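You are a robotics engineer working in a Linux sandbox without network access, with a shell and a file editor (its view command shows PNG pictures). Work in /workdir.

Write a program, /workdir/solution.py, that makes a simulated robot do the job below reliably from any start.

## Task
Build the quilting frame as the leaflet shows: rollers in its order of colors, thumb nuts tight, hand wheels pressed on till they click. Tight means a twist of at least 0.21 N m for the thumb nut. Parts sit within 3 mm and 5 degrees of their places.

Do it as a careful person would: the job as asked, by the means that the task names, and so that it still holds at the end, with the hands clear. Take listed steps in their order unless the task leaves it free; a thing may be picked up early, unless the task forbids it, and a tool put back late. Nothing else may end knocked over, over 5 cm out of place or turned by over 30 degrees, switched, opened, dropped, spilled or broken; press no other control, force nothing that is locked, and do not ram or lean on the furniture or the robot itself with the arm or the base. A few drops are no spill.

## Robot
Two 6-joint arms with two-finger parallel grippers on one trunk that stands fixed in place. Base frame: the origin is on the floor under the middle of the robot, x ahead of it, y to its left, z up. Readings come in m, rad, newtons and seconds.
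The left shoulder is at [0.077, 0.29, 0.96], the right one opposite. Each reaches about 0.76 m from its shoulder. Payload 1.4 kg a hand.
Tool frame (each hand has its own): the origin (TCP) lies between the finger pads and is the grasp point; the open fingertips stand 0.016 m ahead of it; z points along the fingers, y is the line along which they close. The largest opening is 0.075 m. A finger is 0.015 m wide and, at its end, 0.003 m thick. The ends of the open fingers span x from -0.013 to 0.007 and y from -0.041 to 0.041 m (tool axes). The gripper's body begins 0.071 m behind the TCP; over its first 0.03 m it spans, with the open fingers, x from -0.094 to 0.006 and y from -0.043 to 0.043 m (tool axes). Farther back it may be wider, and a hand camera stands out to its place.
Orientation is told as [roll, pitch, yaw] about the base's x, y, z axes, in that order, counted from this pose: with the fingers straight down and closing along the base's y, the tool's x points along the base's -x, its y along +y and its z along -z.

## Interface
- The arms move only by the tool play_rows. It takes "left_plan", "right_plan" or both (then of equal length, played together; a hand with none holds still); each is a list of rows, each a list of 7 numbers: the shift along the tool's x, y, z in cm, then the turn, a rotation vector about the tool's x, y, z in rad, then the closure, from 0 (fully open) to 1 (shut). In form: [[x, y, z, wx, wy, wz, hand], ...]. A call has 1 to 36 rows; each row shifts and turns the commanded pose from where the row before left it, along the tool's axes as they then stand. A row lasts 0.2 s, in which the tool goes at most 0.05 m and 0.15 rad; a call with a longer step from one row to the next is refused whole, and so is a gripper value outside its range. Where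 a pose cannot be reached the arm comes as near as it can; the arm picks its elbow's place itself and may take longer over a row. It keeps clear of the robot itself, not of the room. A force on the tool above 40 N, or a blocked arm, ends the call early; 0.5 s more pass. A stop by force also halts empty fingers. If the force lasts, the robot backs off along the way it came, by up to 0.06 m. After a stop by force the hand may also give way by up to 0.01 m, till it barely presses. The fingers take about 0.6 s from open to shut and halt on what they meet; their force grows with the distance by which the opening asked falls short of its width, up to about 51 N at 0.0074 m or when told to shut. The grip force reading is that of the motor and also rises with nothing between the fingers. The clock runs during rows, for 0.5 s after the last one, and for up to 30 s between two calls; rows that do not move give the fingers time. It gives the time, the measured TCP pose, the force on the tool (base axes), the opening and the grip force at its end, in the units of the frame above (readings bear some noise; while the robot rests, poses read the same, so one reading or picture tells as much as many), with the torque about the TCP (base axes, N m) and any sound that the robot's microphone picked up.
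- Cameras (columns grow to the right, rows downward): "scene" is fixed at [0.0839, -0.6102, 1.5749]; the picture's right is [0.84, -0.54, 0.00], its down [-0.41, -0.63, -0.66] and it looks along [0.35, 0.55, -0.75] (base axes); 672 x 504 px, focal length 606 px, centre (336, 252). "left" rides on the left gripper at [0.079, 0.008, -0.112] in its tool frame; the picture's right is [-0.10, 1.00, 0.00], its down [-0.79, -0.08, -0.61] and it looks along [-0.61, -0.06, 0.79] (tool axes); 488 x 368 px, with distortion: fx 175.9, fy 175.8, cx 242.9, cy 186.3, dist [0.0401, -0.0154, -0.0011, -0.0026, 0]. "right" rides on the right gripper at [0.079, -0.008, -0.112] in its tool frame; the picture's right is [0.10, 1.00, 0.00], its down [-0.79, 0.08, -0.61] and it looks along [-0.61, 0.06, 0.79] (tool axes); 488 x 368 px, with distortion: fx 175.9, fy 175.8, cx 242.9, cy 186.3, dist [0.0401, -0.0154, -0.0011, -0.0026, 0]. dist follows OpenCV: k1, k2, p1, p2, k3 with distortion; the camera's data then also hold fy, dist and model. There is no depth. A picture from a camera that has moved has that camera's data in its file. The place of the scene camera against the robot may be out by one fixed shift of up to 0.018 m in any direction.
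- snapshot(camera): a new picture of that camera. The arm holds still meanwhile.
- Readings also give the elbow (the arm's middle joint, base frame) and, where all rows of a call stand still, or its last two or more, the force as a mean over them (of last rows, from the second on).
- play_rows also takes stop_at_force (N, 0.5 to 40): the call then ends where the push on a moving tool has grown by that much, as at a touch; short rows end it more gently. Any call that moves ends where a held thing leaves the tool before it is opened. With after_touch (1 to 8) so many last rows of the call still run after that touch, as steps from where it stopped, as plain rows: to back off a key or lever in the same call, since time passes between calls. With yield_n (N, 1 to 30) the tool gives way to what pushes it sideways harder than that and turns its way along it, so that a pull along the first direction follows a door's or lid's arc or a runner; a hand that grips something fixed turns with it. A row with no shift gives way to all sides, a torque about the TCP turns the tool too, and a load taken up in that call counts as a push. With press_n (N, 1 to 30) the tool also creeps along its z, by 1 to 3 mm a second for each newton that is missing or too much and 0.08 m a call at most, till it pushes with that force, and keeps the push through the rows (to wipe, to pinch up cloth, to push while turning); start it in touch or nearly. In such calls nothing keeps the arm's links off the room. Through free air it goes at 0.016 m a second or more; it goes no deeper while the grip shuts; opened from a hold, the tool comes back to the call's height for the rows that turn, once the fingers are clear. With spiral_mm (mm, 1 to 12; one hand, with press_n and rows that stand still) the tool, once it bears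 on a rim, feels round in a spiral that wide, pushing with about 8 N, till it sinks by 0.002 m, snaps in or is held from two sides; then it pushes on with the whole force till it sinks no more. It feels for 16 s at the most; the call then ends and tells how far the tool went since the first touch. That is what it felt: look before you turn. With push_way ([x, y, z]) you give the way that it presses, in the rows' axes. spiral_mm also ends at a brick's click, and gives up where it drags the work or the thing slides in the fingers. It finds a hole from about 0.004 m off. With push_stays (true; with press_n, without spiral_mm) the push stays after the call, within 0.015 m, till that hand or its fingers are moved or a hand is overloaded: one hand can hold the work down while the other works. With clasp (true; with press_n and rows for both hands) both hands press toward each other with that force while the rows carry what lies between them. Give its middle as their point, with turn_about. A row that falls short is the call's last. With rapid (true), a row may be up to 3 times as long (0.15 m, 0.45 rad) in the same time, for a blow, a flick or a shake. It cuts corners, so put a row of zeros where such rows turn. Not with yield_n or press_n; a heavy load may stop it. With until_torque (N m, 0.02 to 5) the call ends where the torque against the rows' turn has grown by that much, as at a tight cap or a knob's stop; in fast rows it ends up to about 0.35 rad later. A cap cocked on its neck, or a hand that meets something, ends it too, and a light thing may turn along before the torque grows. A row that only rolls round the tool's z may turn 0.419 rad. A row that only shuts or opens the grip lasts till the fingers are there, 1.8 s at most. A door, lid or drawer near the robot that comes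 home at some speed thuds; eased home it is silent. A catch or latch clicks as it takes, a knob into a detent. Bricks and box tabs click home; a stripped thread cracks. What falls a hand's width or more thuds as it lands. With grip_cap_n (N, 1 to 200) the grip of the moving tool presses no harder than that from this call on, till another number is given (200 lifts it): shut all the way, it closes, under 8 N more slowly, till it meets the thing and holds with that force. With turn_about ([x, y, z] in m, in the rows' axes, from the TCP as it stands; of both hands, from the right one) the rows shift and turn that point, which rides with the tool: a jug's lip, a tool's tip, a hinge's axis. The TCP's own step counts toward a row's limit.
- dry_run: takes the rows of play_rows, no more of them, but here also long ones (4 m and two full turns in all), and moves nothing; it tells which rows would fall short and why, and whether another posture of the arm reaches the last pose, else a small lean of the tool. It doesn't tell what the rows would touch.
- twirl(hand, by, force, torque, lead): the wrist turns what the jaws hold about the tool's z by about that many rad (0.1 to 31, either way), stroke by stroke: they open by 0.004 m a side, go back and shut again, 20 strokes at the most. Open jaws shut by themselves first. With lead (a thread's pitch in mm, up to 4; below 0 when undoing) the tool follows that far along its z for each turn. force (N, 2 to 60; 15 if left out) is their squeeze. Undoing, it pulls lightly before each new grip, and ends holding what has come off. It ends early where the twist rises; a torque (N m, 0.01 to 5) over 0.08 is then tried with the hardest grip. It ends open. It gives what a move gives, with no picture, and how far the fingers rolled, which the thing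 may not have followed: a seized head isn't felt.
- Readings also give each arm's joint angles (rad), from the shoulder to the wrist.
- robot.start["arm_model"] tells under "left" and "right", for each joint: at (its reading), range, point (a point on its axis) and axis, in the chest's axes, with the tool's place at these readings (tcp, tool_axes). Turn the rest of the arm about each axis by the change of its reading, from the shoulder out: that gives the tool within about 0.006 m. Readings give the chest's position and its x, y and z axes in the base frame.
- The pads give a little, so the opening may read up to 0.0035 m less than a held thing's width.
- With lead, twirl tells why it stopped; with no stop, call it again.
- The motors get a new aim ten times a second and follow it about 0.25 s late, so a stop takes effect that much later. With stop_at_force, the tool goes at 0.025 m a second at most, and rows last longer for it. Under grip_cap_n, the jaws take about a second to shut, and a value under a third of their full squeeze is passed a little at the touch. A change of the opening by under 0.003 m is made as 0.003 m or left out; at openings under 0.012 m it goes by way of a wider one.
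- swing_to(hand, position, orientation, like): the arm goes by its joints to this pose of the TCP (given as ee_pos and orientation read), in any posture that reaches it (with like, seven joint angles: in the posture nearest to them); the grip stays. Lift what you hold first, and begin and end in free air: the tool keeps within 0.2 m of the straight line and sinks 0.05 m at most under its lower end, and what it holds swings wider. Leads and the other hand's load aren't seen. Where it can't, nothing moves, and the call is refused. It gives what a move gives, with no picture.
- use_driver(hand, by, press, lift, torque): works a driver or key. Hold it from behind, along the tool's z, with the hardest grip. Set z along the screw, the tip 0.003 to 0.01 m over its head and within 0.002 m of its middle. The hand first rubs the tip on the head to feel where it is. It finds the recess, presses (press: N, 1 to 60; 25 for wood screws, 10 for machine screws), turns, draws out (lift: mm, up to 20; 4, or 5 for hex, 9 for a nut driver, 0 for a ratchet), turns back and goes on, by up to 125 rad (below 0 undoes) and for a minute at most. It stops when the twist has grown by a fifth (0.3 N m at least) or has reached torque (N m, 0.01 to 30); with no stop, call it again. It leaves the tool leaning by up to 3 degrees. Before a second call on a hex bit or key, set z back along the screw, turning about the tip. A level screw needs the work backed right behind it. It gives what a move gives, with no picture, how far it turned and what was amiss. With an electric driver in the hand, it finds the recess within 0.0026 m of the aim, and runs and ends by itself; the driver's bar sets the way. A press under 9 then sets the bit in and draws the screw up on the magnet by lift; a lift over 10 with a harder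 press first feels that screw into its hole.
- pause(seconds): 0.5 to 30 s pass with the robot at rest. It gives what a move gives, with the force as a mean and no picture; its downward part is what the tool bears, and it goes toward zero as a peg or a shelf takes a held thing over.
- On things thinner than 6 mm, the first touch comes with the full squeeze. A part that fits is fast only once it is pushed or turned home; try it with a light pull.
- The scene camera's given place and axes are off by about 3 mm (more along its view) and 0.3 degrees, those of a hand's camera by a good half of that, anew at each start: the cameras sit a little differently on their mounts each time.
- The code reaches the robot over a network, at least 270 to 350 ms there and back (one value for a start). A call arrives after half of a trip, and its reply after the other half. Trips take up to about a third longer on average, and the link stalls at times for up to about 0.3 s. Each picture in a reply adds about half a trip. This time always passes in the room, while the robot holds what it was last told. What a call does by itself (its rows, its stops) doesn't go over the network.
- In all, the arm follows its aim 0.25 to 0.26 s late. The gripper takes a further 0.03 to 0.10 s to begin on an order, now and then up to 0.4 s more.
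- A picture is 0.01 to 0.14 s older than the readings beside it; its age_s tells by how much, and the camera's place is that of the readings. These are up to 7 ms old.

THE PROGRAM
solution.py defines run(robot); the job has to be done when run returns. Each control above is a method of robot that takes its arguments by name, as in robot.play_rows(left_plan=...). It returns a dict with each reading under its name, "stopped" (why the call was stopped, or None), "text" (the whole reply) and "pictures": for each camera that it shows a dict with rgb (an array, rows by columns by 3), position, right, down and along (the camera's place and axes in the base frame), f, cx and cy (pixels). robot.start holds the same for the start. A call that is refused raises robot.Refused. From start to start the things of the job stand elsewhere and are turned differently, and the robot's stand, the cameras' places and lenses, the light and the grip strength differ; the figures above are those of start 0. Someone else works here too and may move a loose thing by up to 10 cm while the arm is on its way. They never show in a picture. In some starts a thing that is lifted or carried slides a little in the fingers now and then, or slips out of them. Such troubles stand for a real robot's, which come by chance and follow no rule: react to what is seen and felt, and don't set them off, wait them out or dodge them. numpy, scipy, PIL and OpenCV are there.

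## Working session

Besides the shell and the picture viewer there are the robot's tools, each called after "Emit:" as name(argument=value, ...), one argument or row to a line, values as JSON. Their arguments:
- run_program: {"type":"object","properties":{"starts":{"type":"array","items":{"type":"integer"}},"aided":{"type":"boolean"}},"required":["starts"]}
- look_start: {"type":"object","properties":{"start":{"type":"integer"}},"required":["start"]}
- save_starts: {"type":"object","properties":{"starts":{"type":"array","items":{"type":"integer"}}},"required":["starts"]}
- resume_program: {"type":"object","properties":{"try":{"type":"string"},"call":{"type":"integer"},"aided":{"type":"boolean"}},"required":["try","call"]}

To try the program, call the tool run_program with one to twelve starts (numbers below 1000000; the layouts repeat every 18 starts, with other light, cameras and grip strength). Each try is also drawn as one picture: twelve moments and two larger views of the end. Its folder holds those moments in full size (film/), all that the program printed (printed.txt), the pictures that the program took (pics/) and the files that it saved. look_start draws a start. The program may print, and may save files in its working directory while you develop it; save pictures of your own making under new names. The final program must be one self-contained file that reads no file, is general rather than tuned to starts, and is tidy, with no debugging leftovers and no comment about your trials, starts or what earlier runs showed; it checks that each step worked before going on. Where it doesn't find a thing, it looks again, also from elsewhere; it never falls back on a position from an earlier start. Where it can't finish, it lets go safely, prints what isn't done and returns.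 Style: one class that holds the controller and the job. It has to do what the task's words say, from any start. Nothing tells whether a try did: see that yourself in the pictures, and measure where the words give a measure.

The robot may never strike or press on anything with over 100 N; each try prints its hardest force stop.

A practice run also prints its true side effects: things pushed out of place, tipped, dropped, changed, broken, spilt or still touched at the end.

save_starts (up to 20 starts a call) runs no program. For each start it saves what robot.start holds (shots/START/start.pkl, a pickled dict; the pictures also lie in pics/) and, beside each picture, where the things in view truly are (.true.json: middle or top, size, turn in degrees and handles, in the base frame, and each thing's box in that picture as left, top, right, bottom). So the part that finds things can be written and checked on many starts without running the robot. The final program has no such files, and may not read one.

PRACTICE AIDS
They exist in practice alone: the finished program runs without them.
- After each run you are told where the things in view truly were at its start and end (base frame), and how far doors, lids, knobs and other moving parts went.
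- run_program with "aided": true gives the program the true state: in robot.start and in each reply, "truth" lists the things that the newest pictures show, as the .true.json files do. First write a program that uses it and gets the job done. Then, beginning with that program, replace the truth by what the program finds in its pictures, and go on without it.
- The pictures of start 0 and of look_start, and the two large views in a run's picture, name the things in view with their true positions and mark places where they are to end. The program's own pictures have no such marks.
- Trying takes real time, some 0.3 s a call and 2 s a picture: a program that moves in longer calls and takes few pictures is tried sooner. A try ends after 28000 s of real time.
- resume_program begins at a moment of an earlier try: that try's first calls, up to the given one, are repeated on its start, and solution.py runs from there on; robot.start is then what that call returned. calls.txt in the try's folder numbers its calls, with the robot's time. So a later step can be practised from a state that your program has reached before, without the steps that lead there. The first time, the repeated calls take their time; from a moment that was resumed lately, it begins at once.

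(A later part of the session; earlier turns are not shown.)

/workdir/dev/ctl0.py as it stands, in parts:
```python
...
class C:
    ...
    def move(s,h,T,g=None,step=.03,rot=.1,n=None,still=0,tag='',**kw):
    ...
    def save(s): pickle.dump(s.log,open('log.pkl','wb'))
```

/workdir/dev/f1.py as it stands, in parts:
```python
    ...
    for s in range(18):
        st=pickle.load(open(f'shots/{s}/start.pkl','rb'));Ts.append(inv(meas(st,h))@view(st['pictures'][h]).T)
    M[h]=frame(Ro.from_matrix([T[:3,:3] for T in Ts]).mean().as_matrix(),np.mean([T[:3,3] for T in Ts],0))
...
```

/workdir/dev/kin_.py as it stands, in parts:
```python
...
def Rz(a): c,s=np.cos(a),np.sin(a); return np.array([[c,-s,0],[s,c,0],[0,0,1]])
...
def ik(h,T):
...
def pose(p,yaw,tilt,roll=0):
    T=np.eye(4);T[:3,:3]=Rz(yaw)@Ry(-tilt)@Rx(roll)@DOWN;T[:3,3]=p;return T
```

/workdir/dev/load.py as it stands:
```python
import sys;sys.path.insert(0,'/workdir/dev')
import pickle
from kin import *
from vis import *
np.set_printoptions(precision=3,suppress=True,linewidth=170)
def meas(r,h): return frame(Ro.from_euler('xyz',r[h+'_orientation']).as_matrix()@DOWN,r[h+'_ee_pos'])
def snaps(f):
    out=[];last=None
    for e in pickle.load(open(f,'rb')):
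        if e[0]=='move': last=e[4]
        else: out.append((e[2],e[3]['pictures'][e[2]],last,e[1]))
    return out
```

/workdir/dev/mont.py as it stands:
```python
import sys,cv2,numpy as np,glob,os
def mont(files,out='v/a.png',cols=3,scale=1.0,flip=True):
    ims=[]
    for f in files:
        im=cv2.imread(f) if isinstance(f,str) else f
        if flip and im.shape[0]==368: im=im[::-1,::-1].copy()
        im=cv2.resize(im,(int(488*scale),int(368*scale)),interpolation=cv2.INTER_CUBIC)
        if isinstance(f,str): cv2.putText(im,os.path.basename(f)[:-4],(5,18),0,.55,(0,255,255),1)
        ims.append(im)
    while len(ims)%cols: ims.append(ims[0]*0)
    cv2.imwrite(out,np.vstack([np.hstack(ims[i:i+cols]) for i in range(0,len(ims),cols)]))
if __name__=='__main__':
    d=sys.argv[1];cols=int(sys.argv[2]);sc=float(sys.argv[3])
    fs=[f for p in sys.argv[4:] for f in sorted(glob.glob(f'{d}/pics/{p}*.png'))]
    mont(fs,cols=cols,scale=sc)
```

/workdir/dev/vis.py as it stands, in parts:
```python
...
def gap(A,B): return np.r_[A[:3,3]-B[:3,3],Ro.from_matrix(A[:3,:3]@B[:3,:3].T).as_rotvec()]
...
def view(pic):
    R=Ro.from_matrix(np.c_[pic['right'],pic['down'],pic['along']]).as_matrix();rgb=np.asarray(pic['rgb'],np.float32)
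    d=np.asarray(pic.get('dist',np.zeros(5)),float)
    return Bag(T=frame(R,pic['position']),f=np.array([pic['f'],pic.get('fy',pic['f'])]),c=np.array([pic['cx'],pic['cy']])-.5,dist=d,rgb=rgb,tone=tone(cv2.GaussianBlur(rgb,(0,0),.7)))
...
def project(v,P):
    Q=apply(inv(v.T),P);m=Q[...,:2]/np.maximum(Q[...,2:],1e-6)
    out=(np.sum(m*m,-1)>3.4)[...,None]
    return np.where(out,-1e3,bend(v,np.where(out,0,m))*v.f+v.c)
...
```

Emit:
run_program(
  starts=[2,7],
)

```text
start 2: the program crashed; ended at 160 s after 103 calls; force stops 0; side effects: none; picture: runs/006_start2/film.png
truly, at the start (base frame, m): frame base middle [0.559, -0.009, 0.792], turned -92.0 degrees; side cheek middle [0.54, -0.191, 0.767], turned -85.0 degrees; cap rail middle [0.597, -0.315, 0.747], turned -90.0 degrees; side cheek middle [0.56, -0.246, 0.767], turned -90.0 degrees; cap rail middle [0.543, -0.366, 0.747], turned -88.0 degrees; orange roller middle [0.563, 0.167, 0.76], turned -90.0 degrees; white roller middle [0.563, 0.271, 0.76], turned -90.0 degrees; blue roller middle [0.563, 0.219, 0.76], turned -90.0 degrees; washer middle [0.442, 0.421, 0.756], turned -8.0 degrees; washer middle [0.496, 0.413, 0.756], turned -8.0 degrees; washer middle [0.549, 0.406, 0.756], turned -8.0 degrees; washer middle [0.603, 0.398, 0.756], turned -8.0 degrees; hand wheel middle [0.422, 0.341, 0.749], turned 3.0 degrees; hand wheel middle [0.546, 0.338, 0.749], turned -5.0 degrees; hand wheel middle [0.737, 0.354, 0.749], turned -27.0 degrees; thumb nut middle [0.448, -0.42, 0.748], turned 3.0 degrees
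truly, at the end (base frame, m): frame base middle [0.559, -0.009, 0.792], turned -92.0 degrees; side cheek middle [0.54, -0.191, 0.767], turned -85.0 degrees; cap rail middle [0.597, -0.315, 0.747], turned -90.0 degrees; side cheek middle [0.56, -0.246, 0.767], turned -90.0 degrees; cap rail middle [0.543, -0.366, 0.747], turned -88.0 degrees; orange roller middle [0.563, 0.167, 0.76], turned -90.0 degrees; white roller middle [0.563, 0.271, 0.76], turned -90.0 degrees; blue roller middle [0.563, 0.219, 0.76], turned -90.0 degrees; washer middle [0.442, 0.421, 0.756], turned -8.0 degrees; washer middle [0.496, 0.413, 0.756], turned -8.0 degrees; washer middle [0.549, 0.406, 0.756], turned -8.0 degrees; washer middle [0.603, 0.398, 0.756], turned -8.0 degrees; hand wheel middle [0.422, 0.341, 0.749], turned 3.0 degrees; hand wheel middle [0.546, 0.338, 0.749], turned -5.0 degrees; hand wheel middle [0.737, 0.354, 0.749], turned -27.0 degrees; thumb nut middle [0.448, -0.42, 0.748], turned 3.0 degrees
Traceback (most recent call last):
  File "solution.py", line 82, in run
    qc=ik('right',c.cmd['right'])+gain*(ik('right',T)-ik('right',M));c.move('right',fk('right',qc),n=1,still=1,tag='corr')
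                                                                     ~~~~~~^^^^^^^^^^^^^^^^^^^^^^^^^^^^^^^^^^^^^^^^^^^^^^^
  File "solution.py", line 56, in move
    r=s.r.play_rows(**{h+'_plan':rows[i:i+36]},**kw)
Refused: row 1 steps farther than a row can; nothing moved

start 7: the program crashed; ended at 150 s after 103 calls; force stops 0; side effects: none; picture: runs/006_start7/film.png
truly, at the start (base frame, m): frame base middle [0.556, -0.021, 0.792], turned -89.0 degrees; side cheek middle [0.504, -0.186, 0.767], turned -94.0 degrees; cap rail middle [0.561, -0.311, 0.747], turned -91.0 degrees; side cheek middle [0.497, -0.243, 0.767], turned -83.0 degrees; cap rail middle [0.518, -0.351, 0.747], turned -90.0 degrees; orange roller middle [0.55, 0.153, 0.76], turned -94.0 degrees; white roller middle [0.557, 0.256, 0.76], turned -94.0 degrees; blue roller middle [0.553, 0.205, 0.76], turned -94.0 degrees; washer middle [0.525, 0.401, 0.756], turned 4.0 degrees; washer middle [0.579, 0.405, 0.756], turned 4.0 degrees; washer middle [0.633, 0.409, 0.756], turned 4.0 degrees; washer middle [0.687, 0.413, 0.756], turned 4.0 degrees; hand wheel middle [0.398, 0.314, 0.749], turned -6.0 degrees; hand wheel middle [0.494, 0.326, 0.749], turned -2.0 degrees; hand wheel middle [0.628, 0.323, 0.749], turned 10.0 degrees; thumb nut middle [0.448, -0.427, 0.748], turned 5.0 degrees
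truly, at the end (base frame, m): frame base middle [0.556, -0.021, 0.792], turned -89.0 degrees; side cheek middle [0.504, -0.186, 0.767], turned -94.0 degrees; cap rail middle [0.561, -0.311, 0.747], turned -91.0 degrees; side cheek middle [0.497, -0.243, 0.767], turned -83.0 degrees; cap rail middle [0.518, -0.351, 0.747], turned -90.0 degrees; orange roller middle [0.55, 0.153, 0.76], turned -94.0 degrees; white roller middle [0.557, 0.256, 0.76], turned -94.0 degrees; blue roller middle [0.553, 0.205, 0.76], turned -94.0 degrees; washer middle [0.525, 0.401, 0.756], turned 4.0 degrees; washer middle [0.579, 0.405, 0.756], turned 4.0 degrees; washer middle [0.633, 0.409, 0.756], turned 4.0 degrees; washer middle [0.687, 0.413, 0.756], turned 4.0 degrees; hand wheel middle [0.398, 0.314, 0.749], turned -6.0 degrees; hand wheel middle [0.494, 0.326, 0.749], turned -2.0 degrees; hand wheel middle [0.628, 0.323, 0.749], turned 10.0 degrees; thumb nut middle [0.448, -0.427, 0.748], turned 5.0 degrees
Traceback (most recent call last):
  File "solution.py", line 82, in run
    qc=ik('right',c.cmd['right'])+gain*(ik('right',T)-ik('right',M));c.move('right',fk('right',qc),n=1,still=1,tag='corr')
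                                                                     ~~~~~~^^^^^^^^^^^^^^^^^^^^^^^^^^^^^^^^^^^^^^^^^^^^^^^
  File "solution.py", line 56, in move
    r=s.r.play_rows(**{h+'_plan':rows[i:i+36]},**kw)
Refused: row 1 steps farther than a row can; nothing moved
```

```bash
cd /workdir && python3 - <<'E'
import sys;sys.path.insert(0,'dev')
from load import *
np.set_printoptions(precision=1,suppress=True,linewidth=200)
for e in pickle.load(open('runs/006_start2/log.pkl','rb')):
    if e[0]=='move' and e[1]:
        T=e[5] if len(e)>5 else e[3];M=meas(e[4],'right')
        print('%-6s'%e[1],e[4]['t'],'err',gap(M,T)*([1e3]*3+[1e3]*3),'dq',(ik('right',M)-ik('right',T))*1e3,'cmd',(ik('right',e[3])-ik('right',T))*1e3)
E
python3 dev/mont.py runs/006_start2 3 1.3 00[3-9]_l 01[0-5]_l
```

```text
big    62.0 err [-25.   20.4 -10.8   1.2   6.5 204.8] dq [  51.9  -63.6  145.1  -98.   -64.1 -140.7] cmd [0. 0. 0. 0. 0. 0.]
still  63.1 err [-23.9  20.7 -11.6   2.4   3.6 204.3] dq [  51.3  -61.6  145.9 -103.9  -64.1 -140.7] cmd [0. 0. 0. 0. 0. 0.]
still  64.2 err [-23.9  20.6 -11.7   2.4   3.6 204.3] dq [  51.1  -61.7  146.5 -104.4  -64.1 -140.8] cmd [0. 0. 0. 0. 0. 0.]
still  65.3 err [-23.9  20.6 -11.7   2.4   3.6 204.3] dq [  51.1  -61.7  146.5 -104.4  -64.1 -140.8] cmd [0. 0. 0. 0. 0. 0.]
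still  66.4 err [-23.9  20.6 -11.8   2.4   3.6 204.3] dq [  51.1  -61.7  146.8 -104.8  -64.1 -140.8] cmd [0. 0. 0. 0. 0. 0.]
still  67.5 err [-23.9  20.6 -11.8   2.4   3.6 204.3] dq [  51.1  -61.7  146.8 -104.8  -64.1 -140.8] cmd [0. 0. 0. 0. 0. 0.]
small  69.0 err [-23.2  20.9  -9.6   2.5   2.6 202.3] dq [  51.2  -56.7  130.9  -94.5  -63.  -139. ] cmd [ 0.  0.  0. -0.  0.  0.]
still  70.0 err [-23.1  21.   -9.7   3.6   0.7 202.7] dq [  51.1  -58.1  134.1  -98.5  -63.5 -139.4] cmd [0. 0. 0. 0. 0. 0.]
still  71.1 err [-23.1  20.9  -9.8   3.6   0.7 202.7] dq [  50.9  -58.3  134.7  -99.   -63.5 -139.5] cmd [0. 0. 0. 0. 0. 0.]
still  72.2 err [-23.2  20.9  -9.9   2.6   1.6 202.3] dq [  51.3  -57.4  133.4  -97.3  -62.7 -139.1] cmd [0. 0. 0. 0. 0. 0.]
still  73.3 err [-23.2  20.9 -10.    2.6   1.6 202.3] dq [  51.3  -57.3  133.7  -97.7  -62.7 -139.1] cmd [0. 0. 0. 0. 0. 0.]
still  74.3 err [-23.2  20.8 -10.1   2.6   1.6 202.3] dq [  51.1  -57.5  134.4  -98.2  -62.8 -139.2] cmd [0. 0. 0. 0. 0. 0.]
big    76.6 err [-54.5  15.2 -11.9  -2.6   3.3 203.3] dq [  79.1 -184.8  371.  -213.5  -64.7 -110.6] cmd [0. 0. 0. 0. 0. 0.]
still  77.7 err [-54.1  15.1 -11.8  -2.6   3.3 201.3] dq [  78.6 -183.6  368.6 -211.9  -63.9 -109.3] cmd [0. 0. 0. 0. 0. 0.]
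still  78.8 err [-54.1  15.1 -11.8  -2.6   3.3 201.3] dq [  78.6 -183.6  368.6 -211.9  -63.9 -109.3] cmd [0. 0. 0. 0. 0. 0.]
still  79.8 err [-54.1  15.1 -11.9  -2.6   3.3 201.3] dq [  78.6 -183.6  369.  -212.3  -63.9 -109.3] cmd [0. 0. 0. 0. 0. 0.]
still  80.9 err [-54.   15.1 -11.9  -2.6   3.3 201.3] dq [  78.4 -183.3  368.5 -212.2  -64.  -109.5] cmd [0. 0. 0. 0. 0. 0.]
still  82.0 err [-54.   15.1 -11.9  -2.6   3.3 201.3] dq [  78.4 -183.3  368.5 -212.2  -64.  -109.5] cmd [0. 0. 0. 0. 0. 0.]
small  83.4 err [-53.2  15.5 -10.8  -3.6  -2.3 207.9] dq [  78.3 -186.4  371.8 -219.3  -64.3 -117.9] cmd [ 0.  0.  0. -0.  0.  0.]
still  84.5 err [-53.2  15.4 -10.8  -5.2  -2.7 205.8] dq [  78.9 -185.6  370.3 -217.5  -61.5 -116.3] cmd [0. 0. 0. 0. 0. 0.]
still  85.6 err [-53.2  15.4 -10.9  -5.2  -2.7 205.8] dq [  78.9 -185.5  370.7 -217.8  -61.5 -116.3] cmd [0. 0. 0. 0. 0. 0.]
still  86.7 err [-53.2  15.4 -11.   -5.2  -2.7 205.8] dq [  78.9 -185.5  371.  -218.2  -61.5 -116.3] cmd [0. 0. 0. 0. 0. 0.]
still  87.8 err [-53.2  15.4 -11.1  -5.2  -2.7 205.8] dq [  78.9 -185.5  371.3 -218.6  -61.5 -116.3] cmd [0. 0. 0. 0. 0. 0.]
still  88.9 err [-53.2  15.4 -11.2  -5.7  -0.8 205.8] dq [  78.6 -183.6  367.9 -215.1  -62.5 -116.1] cmd [0. 0. 0. 0. 0. 0.]
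big    91.6 err [ -8.5  13.3 -13.3  -6.5  -9.2 179.1] dq [  40.9  -11.8   71.9  -71.2  -26.8 -136.1] cmd [0. 0. 0. 0. 0. 0.]
corr   92.8 err [-2.8  5.7 -2.9 10.4 -7.2 80.8] dq [ 12.  -11.5  29.9 -31.3 -24.8 -64.7] cmd [-28.6   8.2 -50.3  49.8  18.7  95.2]
corr   94.1 err [-1.   2.9  0.3 -0.4 -8.4 24.9] dq [  8.7  -7.5  10.8 -11.8  -0.9 -16.6] cmd [-37.   16.3 -71.2  71.7  36.1 140.5]
corr   95.3 err [ 0.7  0.8  0.   0.6 -3.2  5.5] dq [ 1.4  0.7 -0.8 -3.3 -0.4 -4.1] cmd [-43.1  21.5 -78.8  80.   36.7 152.1]
corr   96.6 err [ 0.9 -0.2  0.1  0.4 -2.2  1.5] dq [-1.1  0.9 -1.6 -1.6 -0.2 -2.5] cmd [-44.1  21.  -78.2  82.3  37.1 155. ]
corr   97.9 err [ 0.4 -0.2  0.9 -2.2  1.4 -4. ] dq [-0.1  3.  -8.3  7.6  2.5  3.4] cmd [-43.3  20.4 -77.1  83.4  37.2 156.8]
small  99.3 err [-1.8 -1.6  2.4 -5.8 11.  -4.5] dq [ -1.4   1.5 -12.8  23.7   2.3   2.7] cmd [-43.3  20.4 -77.1  83.4  37.2 156.8]
corr   100.6 err [-1.4 -1.9 -2.  -3.4  8.3 -6. ] dq [-3.   2.   4.3  2.9  1.   2.9] cmd [-42.3  19.3 -68.2  66.8  35.6 154.9]
corr   101.9 err [-0.8 -0.9 -1.4 -0.8  4.7 -3.5] dq [-1.7  1.2  3.5  0.2 -0.4  2. ] cmd [-40.3  17.9 -71.2  64.8  35.  152.8]
corr   103.1 err [-0.6 -0.2 -0.9 -0.7  3.7 -3.5] dq [-0.2  1.7  0.8  1.4  0.1  3.4] cmd [-39.1  17.1 -73.6  64.7  35.3 151.4]
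corr   104.4 err [-0.5 -0.1 -0.8 -0.7  3.7 -3.5] dq [-0.1  2.1 -0.3  2.1  0.2  3.5] cmd [-38.9  15.9 -74.1  63.6  35.2 149.1]
corr   105.6 err [ 0.5  0.2 -0.7  1.3 -2.  -3.3] dq [-0.2  0.4  2.4 -5.   0.3  3.1] cmd [-38.8  14.4 -73.9  62.2  35.1 146.6]
big    108.7 err [-17.6  31.8  -9.9   2.2 -19.1 174.5] dq [  63.5  -44.9  122.9  -71.3  -36.4 -107.9] cmd [0. 0. 0. 0. 0. 0.]
corr   110.0 err [ -3.8  14.2  -3.3   3.  -10.3  82.3] dq [ 24.7   2.8   9.  -10.  -20.8 -55.2] cmd [-44.5  31.5 -86.   49.9  25.5  75.5]
corr   111.2 err [-0.3  5.6 -1.   4.  -0.9 25.2] dq [  8.1  12.5 -18.9   7.5  -9.5 -14.9] cmd [-61.8  29.5 -92.3  56.8  40.  114.2]
corr   112.5 err [-0.8  1.  -3.4 -0.   8.3  8.3] dq [ 1.1  9.7 -5.9  5.4 -5.2 -5.9] cmd [-67.5  20.7 -79.1  51.6  46.7 124.6]
corr   113.8 err [-2.7 -0.4 -3.1 -2.6 12.9  2.1] dq [ 0.3  0.7  8.4  4.1 -2.3 -1. ] cmd [-68.2  14.  -75.   47.8  50.3 128.7]
corr   115.1 err [ 2.2  0.8  3.5  4.1 -7.  -0.9] dq [ -0.4   7.9 -26.9  10.7  -1.3   1.1] cmd [-68.4  13.5 -80.9  45.   51.9 129.5]
small  116.6 err [ 1.5  0.5  2.9  1.2 -3.4 -8.7] dq [  0.4   8.2 -25.9  12.3   3.4   8.7] cmd [-68.4  13.5 -80.9  45.   51.9 129.5]
corr   117.9 err [ -1.7  -2.1  -2.7  -3.5  11.2 -10.9] dq [-2.4 -0.8 10.   0.8  2.8  8.2] cmd [-68.7   7.7 -62.7  36.4  49.5 123.4]
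corr   119.2 err [-0.9 -1.2  0.  -1.4  5.9 -9.2] dq [-1.4  0.2 -1.6  5.8  2.3  7.6] cmd [-67.    8.3 -69.7  35.8  47.6 117.7]
corr   120.5 err [-0.6 -0.8  0.1 -2.2  1.9 -2.8] dq [-0.5 -1.9  2.4  1.6  2.3  1.7] cmd [-66.    8.2 -68.6  31.8  46.  112.3]
corr   121.8 err [-0.1 -0.3 -0.1 -1.9 -0.8 -2.7] dq [ 0.3 -2.3  4.6 -2.9  3.   2.1] cmd [-65.7   9.5 -70.3  30.6  44.4 111.1]
corr   123.0 err [-0.7  0.2 -1.  -2.2  1.9  0.2] dq [ 1.3 -1.   5.1 -1.7  1.8  0.5] cmd [-65.9  11.2 -73.5  32.7  42.3 109.7]
big    125.6 err [-24.4  19.8 -13.9  -4.2   4.9 211.3] dq [  51.7  -61.   153.6 -109.4  -61.7 -149. ] cmd [0. 0. 0. 0. 0. 0.]
corr   126.9 err [ -2.1   9.6  -0.8   9.8 -26.4  63.3] dq [ 17.9 -24.6  50.4 -61.5 -15.5 -43.5] cmd [ -36.2   42.7 -107.5   76.6   43.2  104.3]
corr   128.2 err [ 0.2  2.9  0.5  0.1 -8.7 16. ] dq [  5.9  -3.4   5.7 -12.1  -0.5 -10.9] cmd [ -48.7   60.  -142.8  119.7   54.1  134.8]
corr   129.4 err [ 0.6  0.8 -0.1  0.  -1.7  2. ] dq [ 1.1  2.3 -2.9 -1.1  0.3 -1.1] cmd [ -52.9   62.3 -146.8  128.2   54.4  142.4]
corr   130.8 err [ 0.5  0.7 -0.2 -0.9 -1.7  1.6] dq [ 1.4  2.2 -2.4 -1.1  1.3 -0.8] cmd [ -53.7   60.7 -144.8  128.9   54.2  143.2]
corr   132.0 err [-0.3 -0.3 -1.1 -2.7  1.3  0.7] dq [ 0.3  0.8  2.7 -1.3  1.6 -1.1] cmd [ -54.7   59.2 -143.1  129.7   53.2  143.7]
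small  133.5 err [-2.1 -0.6  0.9 -8.2 12.3  1.2] dq [  1.5   5.4 -15.4  24.5   1.9  -0.5] cmd [ -54.7   59.2 -143.1  129.7   53.2  143.7]
corr   134.8 err [-0.4 -0.2  0.1 -1.8  7.3 -3.8] dq [ -0.4   6.1 -12.1  14.1  -0.1   3.9] cmd [ -55.7   55.4 -132.4  112.5   51.9  144.1]
corr   136.0 err [-0.4 -1.2 -3.2 -1.8  5.3 -5.8] dq [-1.9  3.5  5.7 -2.9  0.8  4. ] cmd [ -55.5   51.1 -123.9  102.6   52.   141.4]
corr   137.3 err [-0.1 -0.5 -2.3  0.   3.3 -5. ] dq [-1.1  3.   3.4 -2.7  0.1  4.2] cmd [ -54.1   48.7 -127.9  104.6   51.4  138.6]
corr   138.6 err [ 2.7  0.6  1.1  4.5 -6.7 -4.9] dq [-1.5  3.8 -8.9 -2.2  0.3  3.6] cmd [ -53.3   46.6 -130.3  106.5   51.3  135.6]
corr   139.9 err [-1.  -0.4 -2.   0.   3.3 -4. ] dq [-0.1 -0.6  8.  -3.7  0.1  4.2] cmd [ -52.3   43.9 -124.   108.1   51.1  133.1]
big    142.3 err [-56.4  15.3 -11.1   3.2  10.1 187.5] dq [  80.9 -186.3  368.2 -202.9  -62.9  -90.2] cmd [0. 0. 0. 0. 0. 0.]
corr   143.6 err [-16.6   4.1  -6.1   9.1 -26.8  75.8] dq [  24.8 -107.9  227.8 -161.6  -16.4  -52.4] cmd [ -56.7  130.4 -257.7  142.    44.    63.1]
corr   144.9 err [-10.3  -4.2  -4.9  -0.3  -7.3  24.3] dq [  7.3 -78.1 161.5 -94.1  -4.2 -18.3] cmd [ -74.   205.9 -417.2  255.1   55.5   99.8]
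corr   146.2 err [-6.3 -6.  -3.6  0.2 -1.1  8.5] dq [ -0.7 -59.3 120.8 -65.1  -4.1  -8.7] cmd [ -79.1  260.6 -530.2  321.    58.5  112.6]
corr   147.5 err [-5.4 -5.4 -2.9  0.5 -3.1  1.5] dq [ -0.1 -53.1 107.5 -57.8   0.7  -2.3] cmd [ -78.6  288.  -585.8  351.8   61.4  118.7]
corr   148.8 err [-6.  -6.2 -3.6 -3.6  1.3 -1.8] dq [ -0.1 -50.1 102.7 -49.1   2.4   0.7] cmd [ -78.5  265.7 -539.5  330.1   60.9  120.3]
small  150.3 err [-7.7 -8.2 -5.2 -8.1  3.3 -0.2] dq [ -0.1 -61.4 128.4 -59.6   3.2  -1.8] cmd [ -78.5  265.7 -539.5  330.1   60.9  120.3]
corr   151.6 err [-7.1 -6.5 -3.3 -4.  -1.1  0. ] dq [  1.5 -59.6 119.5 -58.1   3.8  -0.6] cmd [ -78.4  266.1 -542.   327.1   58.6  121.6]
corr   152.8 err [-6.9 -6.3 -4.1 -4.  -1.1  0. ] dq [  1.5 -58.1 120.1 -60.2   3.9  -0.6] cmd [ -79.4  268.7 -545.7  326.9   55.9  122. ]
corr   154.2 err [-5.4 -6.1 -4.   1.7 -0.1 -6. ] dq [ -1.2 -53.3 111.3 -57.7   1.4   4.9] cmd [ -80.5  266.3 -541.6  324.    53.2  122.4]
corr   155.4 err [-5.4 -6.1 -3.9  1.7 -0.1 -6. ] dq [ -1.2 -53.3 110.9 -57.3   1.4   4.9] cmd [ -79.6  270.5 -551.8  329.7   52.3  118.9]
corr   156.9 err [-7.3 -7.7 -7.1 -5.4  6.8 -4.9] dq [ -0.9 -55.6 124.5 -59.    1.3   4.1] cmd [ -78.7  265.  -541.9  325.    51.3  115.5]
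big    159.3 err [ -6.9  11.  -14.   -2.  -11.1 178.1] dq [  32.7  -12.1   75.5  -77.7  -32.3 -142.1] cmd [0. 0. 0. 0. 0. 0.]
```

View /workdir/v/a.png

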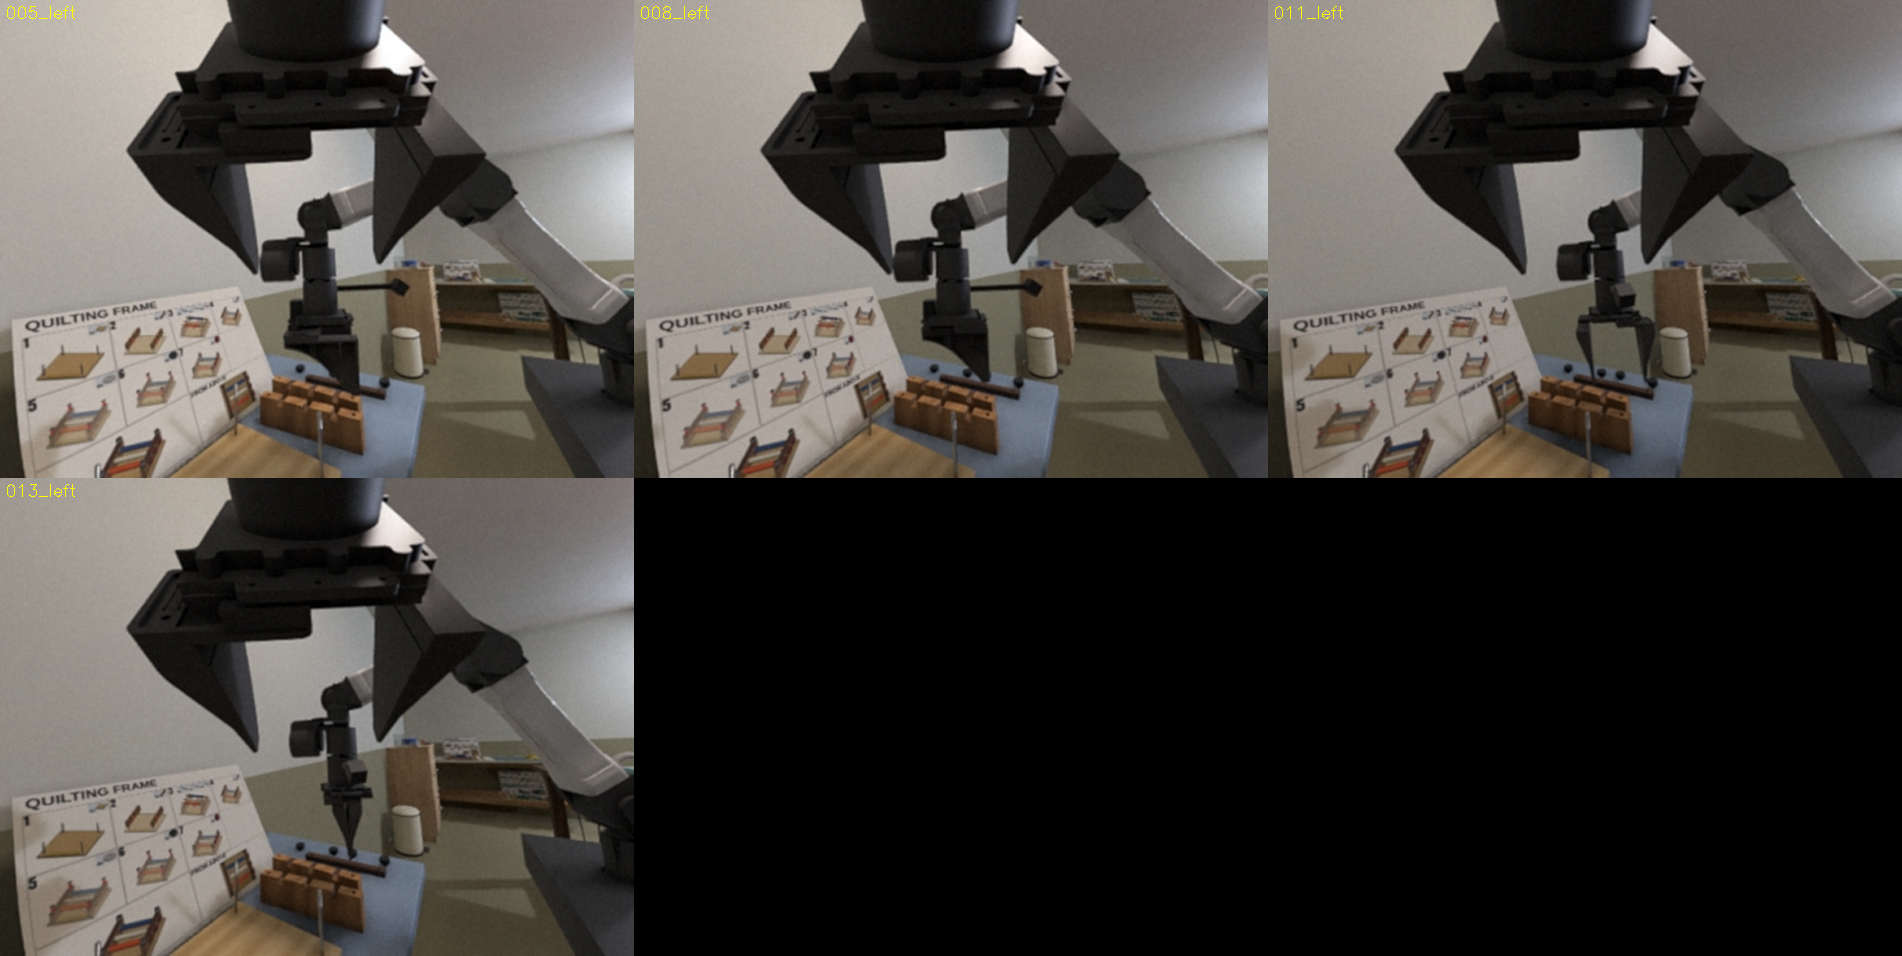

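```bash
cd /workdir && python3 - <<'E'
import pickle
L=pickle.load(open('runs/006_start2/log.pkl','rb'))
for e in L[8:12]:
    if e[0]=='move': print(e[4]['stopped'],'|',e[4]['text'][:700],'\n',[k for k in e[4]])
E
cat > dev/e7.py <<'E'
def run(robot):
    c=C(robot);D=np.radians
    def rel(d,tag,n=1,still=0):
        T=c.cmd['right'].copy();T[:3,3]+=np.array(d[:3])*1e-3;T[:3,:3]=Ro.from_rotvec(np.array(d[3:])*1e-3).as_matrix()@T[:3,:3];c.move('right',T,n=n,still=still,tag=tag)
    try:
        c.move('left',pose([.30,.30,1.05],0,0));c.move('right',pose([.5,-.1,.93],0,D(25)),still=3,tag='go')
        for tag,v in (('x',[1,0,0,0,0,0]),('y',[0,1,0,0,0,0]),('z',[0,0,-2,0,0,0]),('yaw',[0,0,0,0,0,8])):
            for s in [1]*8+[-1]*14+[1]*6: rel(np.array(v)*s,tag)
        for i in range(4): rel([0,0,30,0,0,0],'up',3);rel([0,0,-30,0,0,0],'down',6)
        for i in range(3): rel([0,0,30,0,0,0],'up',3);rel([0,0,-30,0,0,0],'down2',6,4)
        for i in range(6): rel([0,0,0,0,0,0],'zero')
        for i in range(6): rel([0,0,-.01,0,0,0],'tiny')
        for i in range(6): rel([0,0,-.2,0,0,0],'tiny2')
    finally: c.save()
E
cat dev/kin_.py dev/ctl0.py dev/e7.py > solution.py
```

```text
None | t: 21.2
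left_ee_pos: [0.3395, 0.1013, 1.0787]
left_orientation: [-0.021, -1.038, -1.017]
left_ft_force: [0.5, -1.0, 0.8]
left_mean force: [0.61, -0.71, 0.83]
left_wrist_torque: [0.04, 0.09, 0.08]
left_opening: 0.075
left_gripper_force: 0.1
left_joint angles: [0.405, -0.353, 0.0, 2.016, 0.539, 1.033, -0.347]
left_elbow: [-0.0051, 0.3279, 1.2081]
right_ee_pos: [0.4197, -0.1297, 0.9003]
right_orientation: [-0.004, 0.002, -1.035]
right_ft_force: [-2.6, -0.3, -1.2]
right_mean force: [-0.76, 0.01, -0.75]
right_wrist_torque: [0.02, 0.01, 0.0]
right_opening: 0.0
right_gripper_force: 44.8
right_joint angles: [0.333, 0.546, 0.0, 1.445, 1.154, 1.569, 1.368]
right_elbow: [0.209, -0.249, 1.1859]
right jo 
 ['stopped', 'text', 't', 'left_ee_pos', 'left_orientation', 'left_ft_force', 'left_mean force', 'left_wrist_torque', 'left_opening', 'left_gripper_force', 'left_joint angles', 'left_elbow', 'right_ee_pos', 'right_orientation', 'right_ft_force', 'right_mean force', 'right_wrist_torque', 'right_opening', 'right_gripper_force', 'right_joint angles', 'right_elbow', "right joints allow a turn about the tool's z of", 'chest position', 'chest axes']
None | t: 29.0
left_ee_pos: [0.3395, 0.1013, 1.0787]
left_orientation: [-0.019, -1.038, -1.019]
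left_ft_force: [1.9, -1.3, 0.4]
left_mean force: [0.44, -0.6, 0.74]
left_wrist_torque: [0.02, 0.07, 0.09]
left_opening: 0.075
left_gripper_force: 0.1
left_joint angles: [0.405, -0.353, 0.0, 2.018, 0.538, 1.033, -0.347]
left_elbow: [-0.0051, 0.3279, 1.2081]
right_ee_pos: [0.4182, -0.1309, 0.899]
right_orientation: [0.01, 0.0, 1.73]
right_ft_force: [4.9, 2.2, 1.4]
right_mean force: [5.17, 2.49, 0.2]
right_wrist_torque: [-0.02, 0.03, -0.06]
right_opening: 0.0301
right_gripper_force: 0.1
right_joint angles: [0.543, 0.579, 0.0, 1.398, 1.175, 1.566, -1.187]
right_elbow: [0.201, -0.2151, 1.1811]
right joints al 
 ['stopped', 'text', 't', 'left_ee_pos', 'left_orientation', 'left_ft_force', 'left_mean force', 'left_wrist_torque', 'left_opening', 'left_gripper_force', 'left_joint angles', 'left_elbow', 'right_ee_pos', 'right_orientation', 'right_ft_force', 'right_mean force', 'right_wrist_torque', 'right_opening', 'right_gripper_force', 'right_joint angles', 'right_elbow', "right joints allow a turn about the tool's z of", 'chest position', 'chest axes']
```

Emit:
run_program(
  starts=[2,7],
)

```text
start 2: the program ran to its end; ended at 174 s after 146 calls; force stops 0; side effects: none; picture: runs/007_start2/film.png
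truly, at the start (base frame, m): frame base middle [0.559, -0.009, 0.792], turned -92.0 degrees; side cheek middle [0.54, -0.191, 0.767], turned -85.0 degrees; cap rail middle [0.597, -0.315, 0.747], turned -90.0 degrees; side cheek middle [0.56, -0.246, 0.767], turned -90.0 degrees; cap rail middle [0.543, -0.366, 0.747], turned -88.0 degrees; orange roller middle [0.563, 0.167, 0.76], turned -90.0 degrees; white roller middle [0.563, 0.271, 0.76], turned -90.0 degrees; blue roller middle [0.563, 0.219, 0.76], turned -90.0 degrees; washer middle [0.442, 0.421, 0.756], turned -8.0 degrees; washer middle [0.496, 0.413, 0.756], turned -8.0 degrees; washer middle [0.549, 0.406, 0.756], turned -8.0 degrees; washer middle [0.603, 0.398, 0.756], turned -8.0 degrees; hand wheel middle [0.422, 0.341, 0.749], turned 3.0 degrees; hand wheel middle [0.546, 0.338, 0.749], turned -5.0 degrees; hand wheel middle [0.737, 0.354, 0.749], turned -27.0 degrees; thumb nut middle [0.448, -0.42, 0.748], turned 3.0 degrees
truly, at the end (base frame, m): frame base middle [0.559, -0.009, 0.792], turned -92.0 degrees; side cheek middle [0.54, -0.191, 0.767], turned -85.0 degrees; cap rail middle [0.597, -0.315, 0.747], turned -90.0 degrees; side cheek middle [0.56, -0.246, 0.767], turned -90.0 degrees; cap rail middle [0.543, -0.366, 0.747], turned -88.0 degrees; orange roller middle [0.563, 0.167, 0.76], turned -90.0 degrees; white roller middle [0.563, 0.271, 0.76], turned -90.0 degrees; blue roller middle [0.563, 0.219, 0.76], turned -90.0 degrees; washer middle [0.442, 0.421, 0.756], turned -8.0 degrees; washer middle [0.496, 0.413, 0.756], turned -8.0 degrees; washer middle [0.549, 0.406, 0.756], turned -8.0 degrees; washer middle [0.603, 0.398, 0.756], turned -8.0 degrees; hand wheel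 middle [0.422, 0.341, 0.749], turned 3.0 degrees; hand wheel middle [0.546, 0.338, 0.749], turned -5.0 degrees; hand wheel middle [0.737, 0.354, 0.749], turned -27.0 degrees; thumb nut middle [0.448, -0.42, 0.748], turned 3.0 degrees

start 7: the program ran to its end; ended at 162 s after 146 calls; force stops 0; side effects: none; picture: runs/007_start7/film.png
truly, at the start (base frame, m): frame base middle [0.556, -0.021, 0.792], turned -89.0 degrees; side cheek middle [0.504, -0.186, 0.767], turned -94.0 degrees; cap rail middle [0.561, -0.311, 0.747], turned -91.0 degrees; side cheek middle [0.497, -0.243, 0.767], turned -83.0 degrees; cap rail middle [0.518, -0.351, 0.747], turned -90.0 degrees; orange roller middle [0.55, 0.153, 0.76], turned -94.0 degrees; white roller middle [0.557, 0.256, 0.76], turned -94.0 degrees; blue roller middle [0.553, 0.205, 0.76], turned -94.0 degrees; washer middle [0.525, 0.401, 0.756], turned 4.0 degrees; washer middle [0.579, 0.405, 0.756], turned 4.0 degrees; washer middle [0.633, 0.409, 0.756], turned 4.0 degrees; washer middle [0.687, 0.413, 0.756], turned 4.0 degrees; hand wheel middle [0.398, 0.314, 0.749], turned -6.0 degrees; hand wheel middle [0.494, 0.326, 0.749], turned -2.0 degrees; hand wheel middle [0.628, 0.323, 0.749], turned 10.0 degrees; thumb nut middle [0.448, -0.427, 0.748], turned 5.0 degrees
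truly, at the end (base frame, m): frame base middle [0.556, -0.021, 0.792], turned -89.0 degrees; side cheek middle [0.504, -0.186, 0.767], turned -94.0 degrees; cap rail middle [0.561, -0.311, 0.747], turned -91.0 degrees; side cheek middle [0.497, -0.243, 0.767], turned -83.0 degrees; cap rail middle [0.518, -0.351, 0.747], turned -90.0 degrees; orange roller middle [0.55, 0.153, 0.76], turned -94.0 degrees; white roller middle [0.557, 0.256, 0.76], turned -94.0 degrees; blue roller middle [0.553, 0.205, 0.76], turned -94.0 degrees; washer middle [0.525, 0.401, 0.756], turned 4.0 degrees; washer middle [0.579, 0.405, 0.756], turned 4.0 degrees; washer middle [0.633, 0.409, 0.756], turned 4.0 degrees; washer middle [0.687, 0.413, 0.756], turned 4.0 degrees; hand wheel middle [0.398, 0.314, 0.749], turned -6.0 degrees; hand wheel middle [0.494, 0.326, 0.749], turned -2.0 degrees; hand wheel middle [0.628, 0.323, 0.749], turned 10.0 degrees; thumb nut middle [0.448, -0.427, 0.748], turned 5.0 degrees
```

```bash
cd /workdir && cat > dev/plot.py <<'E'
import numpy as np,cv2
COL=[(0,0,220),(0,160,0),(220,0,0),(0,160,200),(180,0,180),(120,120,0),(0,0,0)]
def plot(series,w=1800,h=300,title='',lim=None,marks=()):
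    im=np.full((h,w,3),255,np.uint8);A=np.array(series,float);lo,hi=lim or (np.nanmin(A),np.nanmax(A));n=A.shape[1]
    Y=lambda v:int(np.clip(h-10-(v-lo)/(hi-lo+1e-12)*(h-20),-5,h+5));X=lambda i:int(40+i/(n-1)*(w-50))
    st=10**np.floor(np.log10((hi-lo)/2.5));st*=5 if (hi-lo)/st>15 else 2 if (hi-lo)/st>8 else 1
    for v in np.arange(np.ceil(lo/st)*st,hi,st): cv2.line(im,(40,Y(v)),(w,Y(v)),(215,)*3 if abs(v)>1e-9 else (120,)*3);cv2.putText(im,'%g'%round(v,6),(0,Y(v)+4),0,.4,(0,0,0))
    for i,t in marks: cv2.line(im,(X(i),0),(X(i),h),(200,)*3);cv2.putText(im,t,(X(i)+2,h-3),0,.4,(0,0,0))
    for k,s in enumerate(A):
        for i in range(n):
            cv2.circle(im,(X(i),Y(s[i])),2,COL[k%7],-1)
            if i: cv2.line(im,(X(i-1),Y(s[i-1])),(X(i),Y(s[i])),COL[k%7],1,cv2.LINE_AA)
    cv2.putText(im,title,(60,14),0,.5,(0,0,0));return im
E
python3 - <<'E'
import sys;sys.path.insert(0,'dev')
from load import *
from plot import *
ims=[]
for st in (2,7):
    L=[e for e in pickle.load(open(f'runs/007_start{st}/log.pkl','rb')) if e[0]=='move' and e[1]]
    E=np.array([gap(meas(e[4],'right'),e[3]) for e in L])*1e3;marks=[(i,e[1]) for i,e in enumerate(L) if i==0 or e[1]!=L[i-1][1]]
    qc=np.array([ik('right',e[3]) for e in L]);qm=np.array([ik('right',meas(e[4],'right')) for e in L])
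    ims+=[plot(E.T[:3],h=220,title='pos err xyz=rgb',marks=marks),plot(E.T[3:],h=220,title='rot err',marks=marks),plot((qm-qc).T*1e3,h=260,title='dq r g b orange purple teal',marks=marks)]
cv2.imwrite('v/a.png',np.vstack(ims))
E
```

```text
(no output)
```

View /workdir/v/a.png

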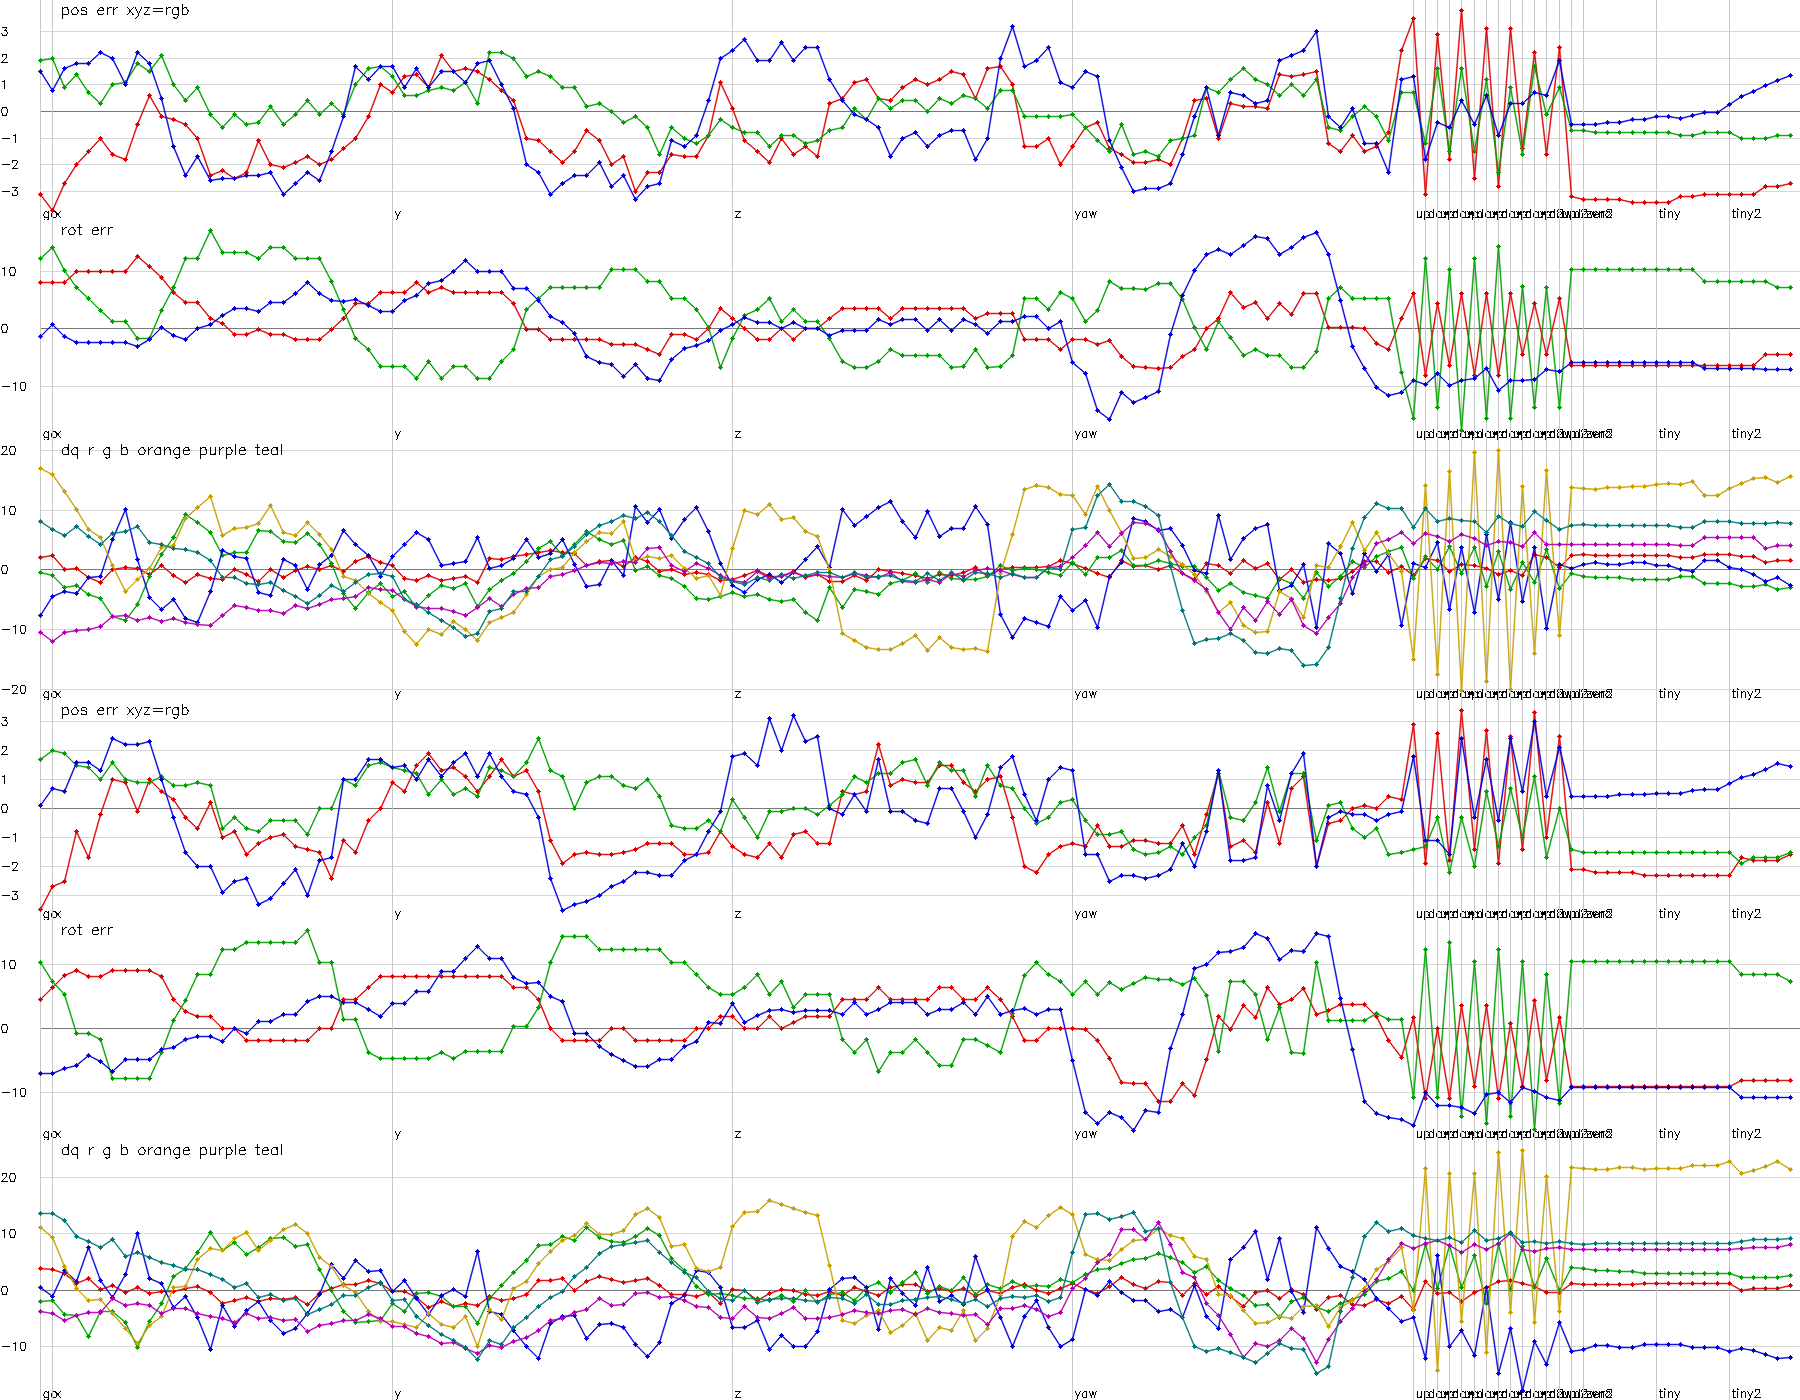

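```bash
cd /workdir && python3 - <<'E'
import sys;sys.path.insert(0,'dev')
from load import *
ims=[]
for s in range(18):
    st=pickle.load(open(f'shots/{s}/start.pkl','rb'));v=view(st['pictures']['scene'])
    X,Y=np.meshgrid(np.arange(1.0,.2,-.003),np.arange(.75,-.7,-.003),indexing='ij');P=np.stack([X,Y,X*0+.74],-1)
    if s==11: P=P@Rz(-np.pi/4).T
    im=cv2.remap(v.rgb,project(v,P).astype(np.float32),None,cv2.INTER_LINEAR).astype(np.uint8)[...,::-1].copy()
    cv2.putText(im,str(s),(5,20),0,.7,(0,255,255),2);ims.append(im);print(s,st['chest position'],np.round(st['pictures']['scene']['position'],2),end='; ')
ims+=[ims[0]*0]*2
cv2.imwrite('v/a.png',np.vstack([np.hstack(ims[i:i+4]) for i in range(0,20,4)]))
E
```

```text
0 [-0.0001, -0.0002, 0.9599] [ 0.08 -0.61  1.57]; 1 [0.0001, 0.0002, 0.9599] [0.08 0.51 1.69]; 2 [-0.0002, 0.0, 0.9598] [0.02 0.1  2.16]; 3 [0.0001, 0.0001, 0.96] [0.07 0.11 2.2 ]; 4 [-0.0001, 0.0, 0.9599] [0.17 0.01 1.89]; 5 [0.0001, -0.0001, 0.9599] [ 0.19 -0.13  1.84]; 6 [0.0, 0.0, 0.9601] [-0.08  0.59  1.94]; 7 [-0.0001, 0.0, 0.96] [ 0.21 -0.1   1.89]; 8 [0.0001, -0.0001, 0.9599] [ 0.03 -0.01  2.2 ]; 9 [-0.0, -0.0001, 0.96] [ 0.19 -0.72  1.52]; 10 [-0.0002, 0.0001, 0.96] [-0.12 -0.94  1.65]; 11 [-0.0001, -0.0, 0.9599] [0.29 0.39 1.65]; 12 [-0.0, -0.0, 0.9601] [-0.01  0.01  2.18]; 13 [0.0001, 0.0, 0.9601] [0.22 0.   1.87]; 14 [0.0, -0.0, 0.9598] [ 0.21 -0.08  1.85]; 15 [-0.0001, -0.0, 0.96] [ 0.01 -0.03  2.19]; 16 [-0.0, -0.0, 0.9599] [-0.01  0.15  2.19]; 17 [0.0, -0.0002, 0.9601] [-0.03 -0.69  1.96]; 
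```

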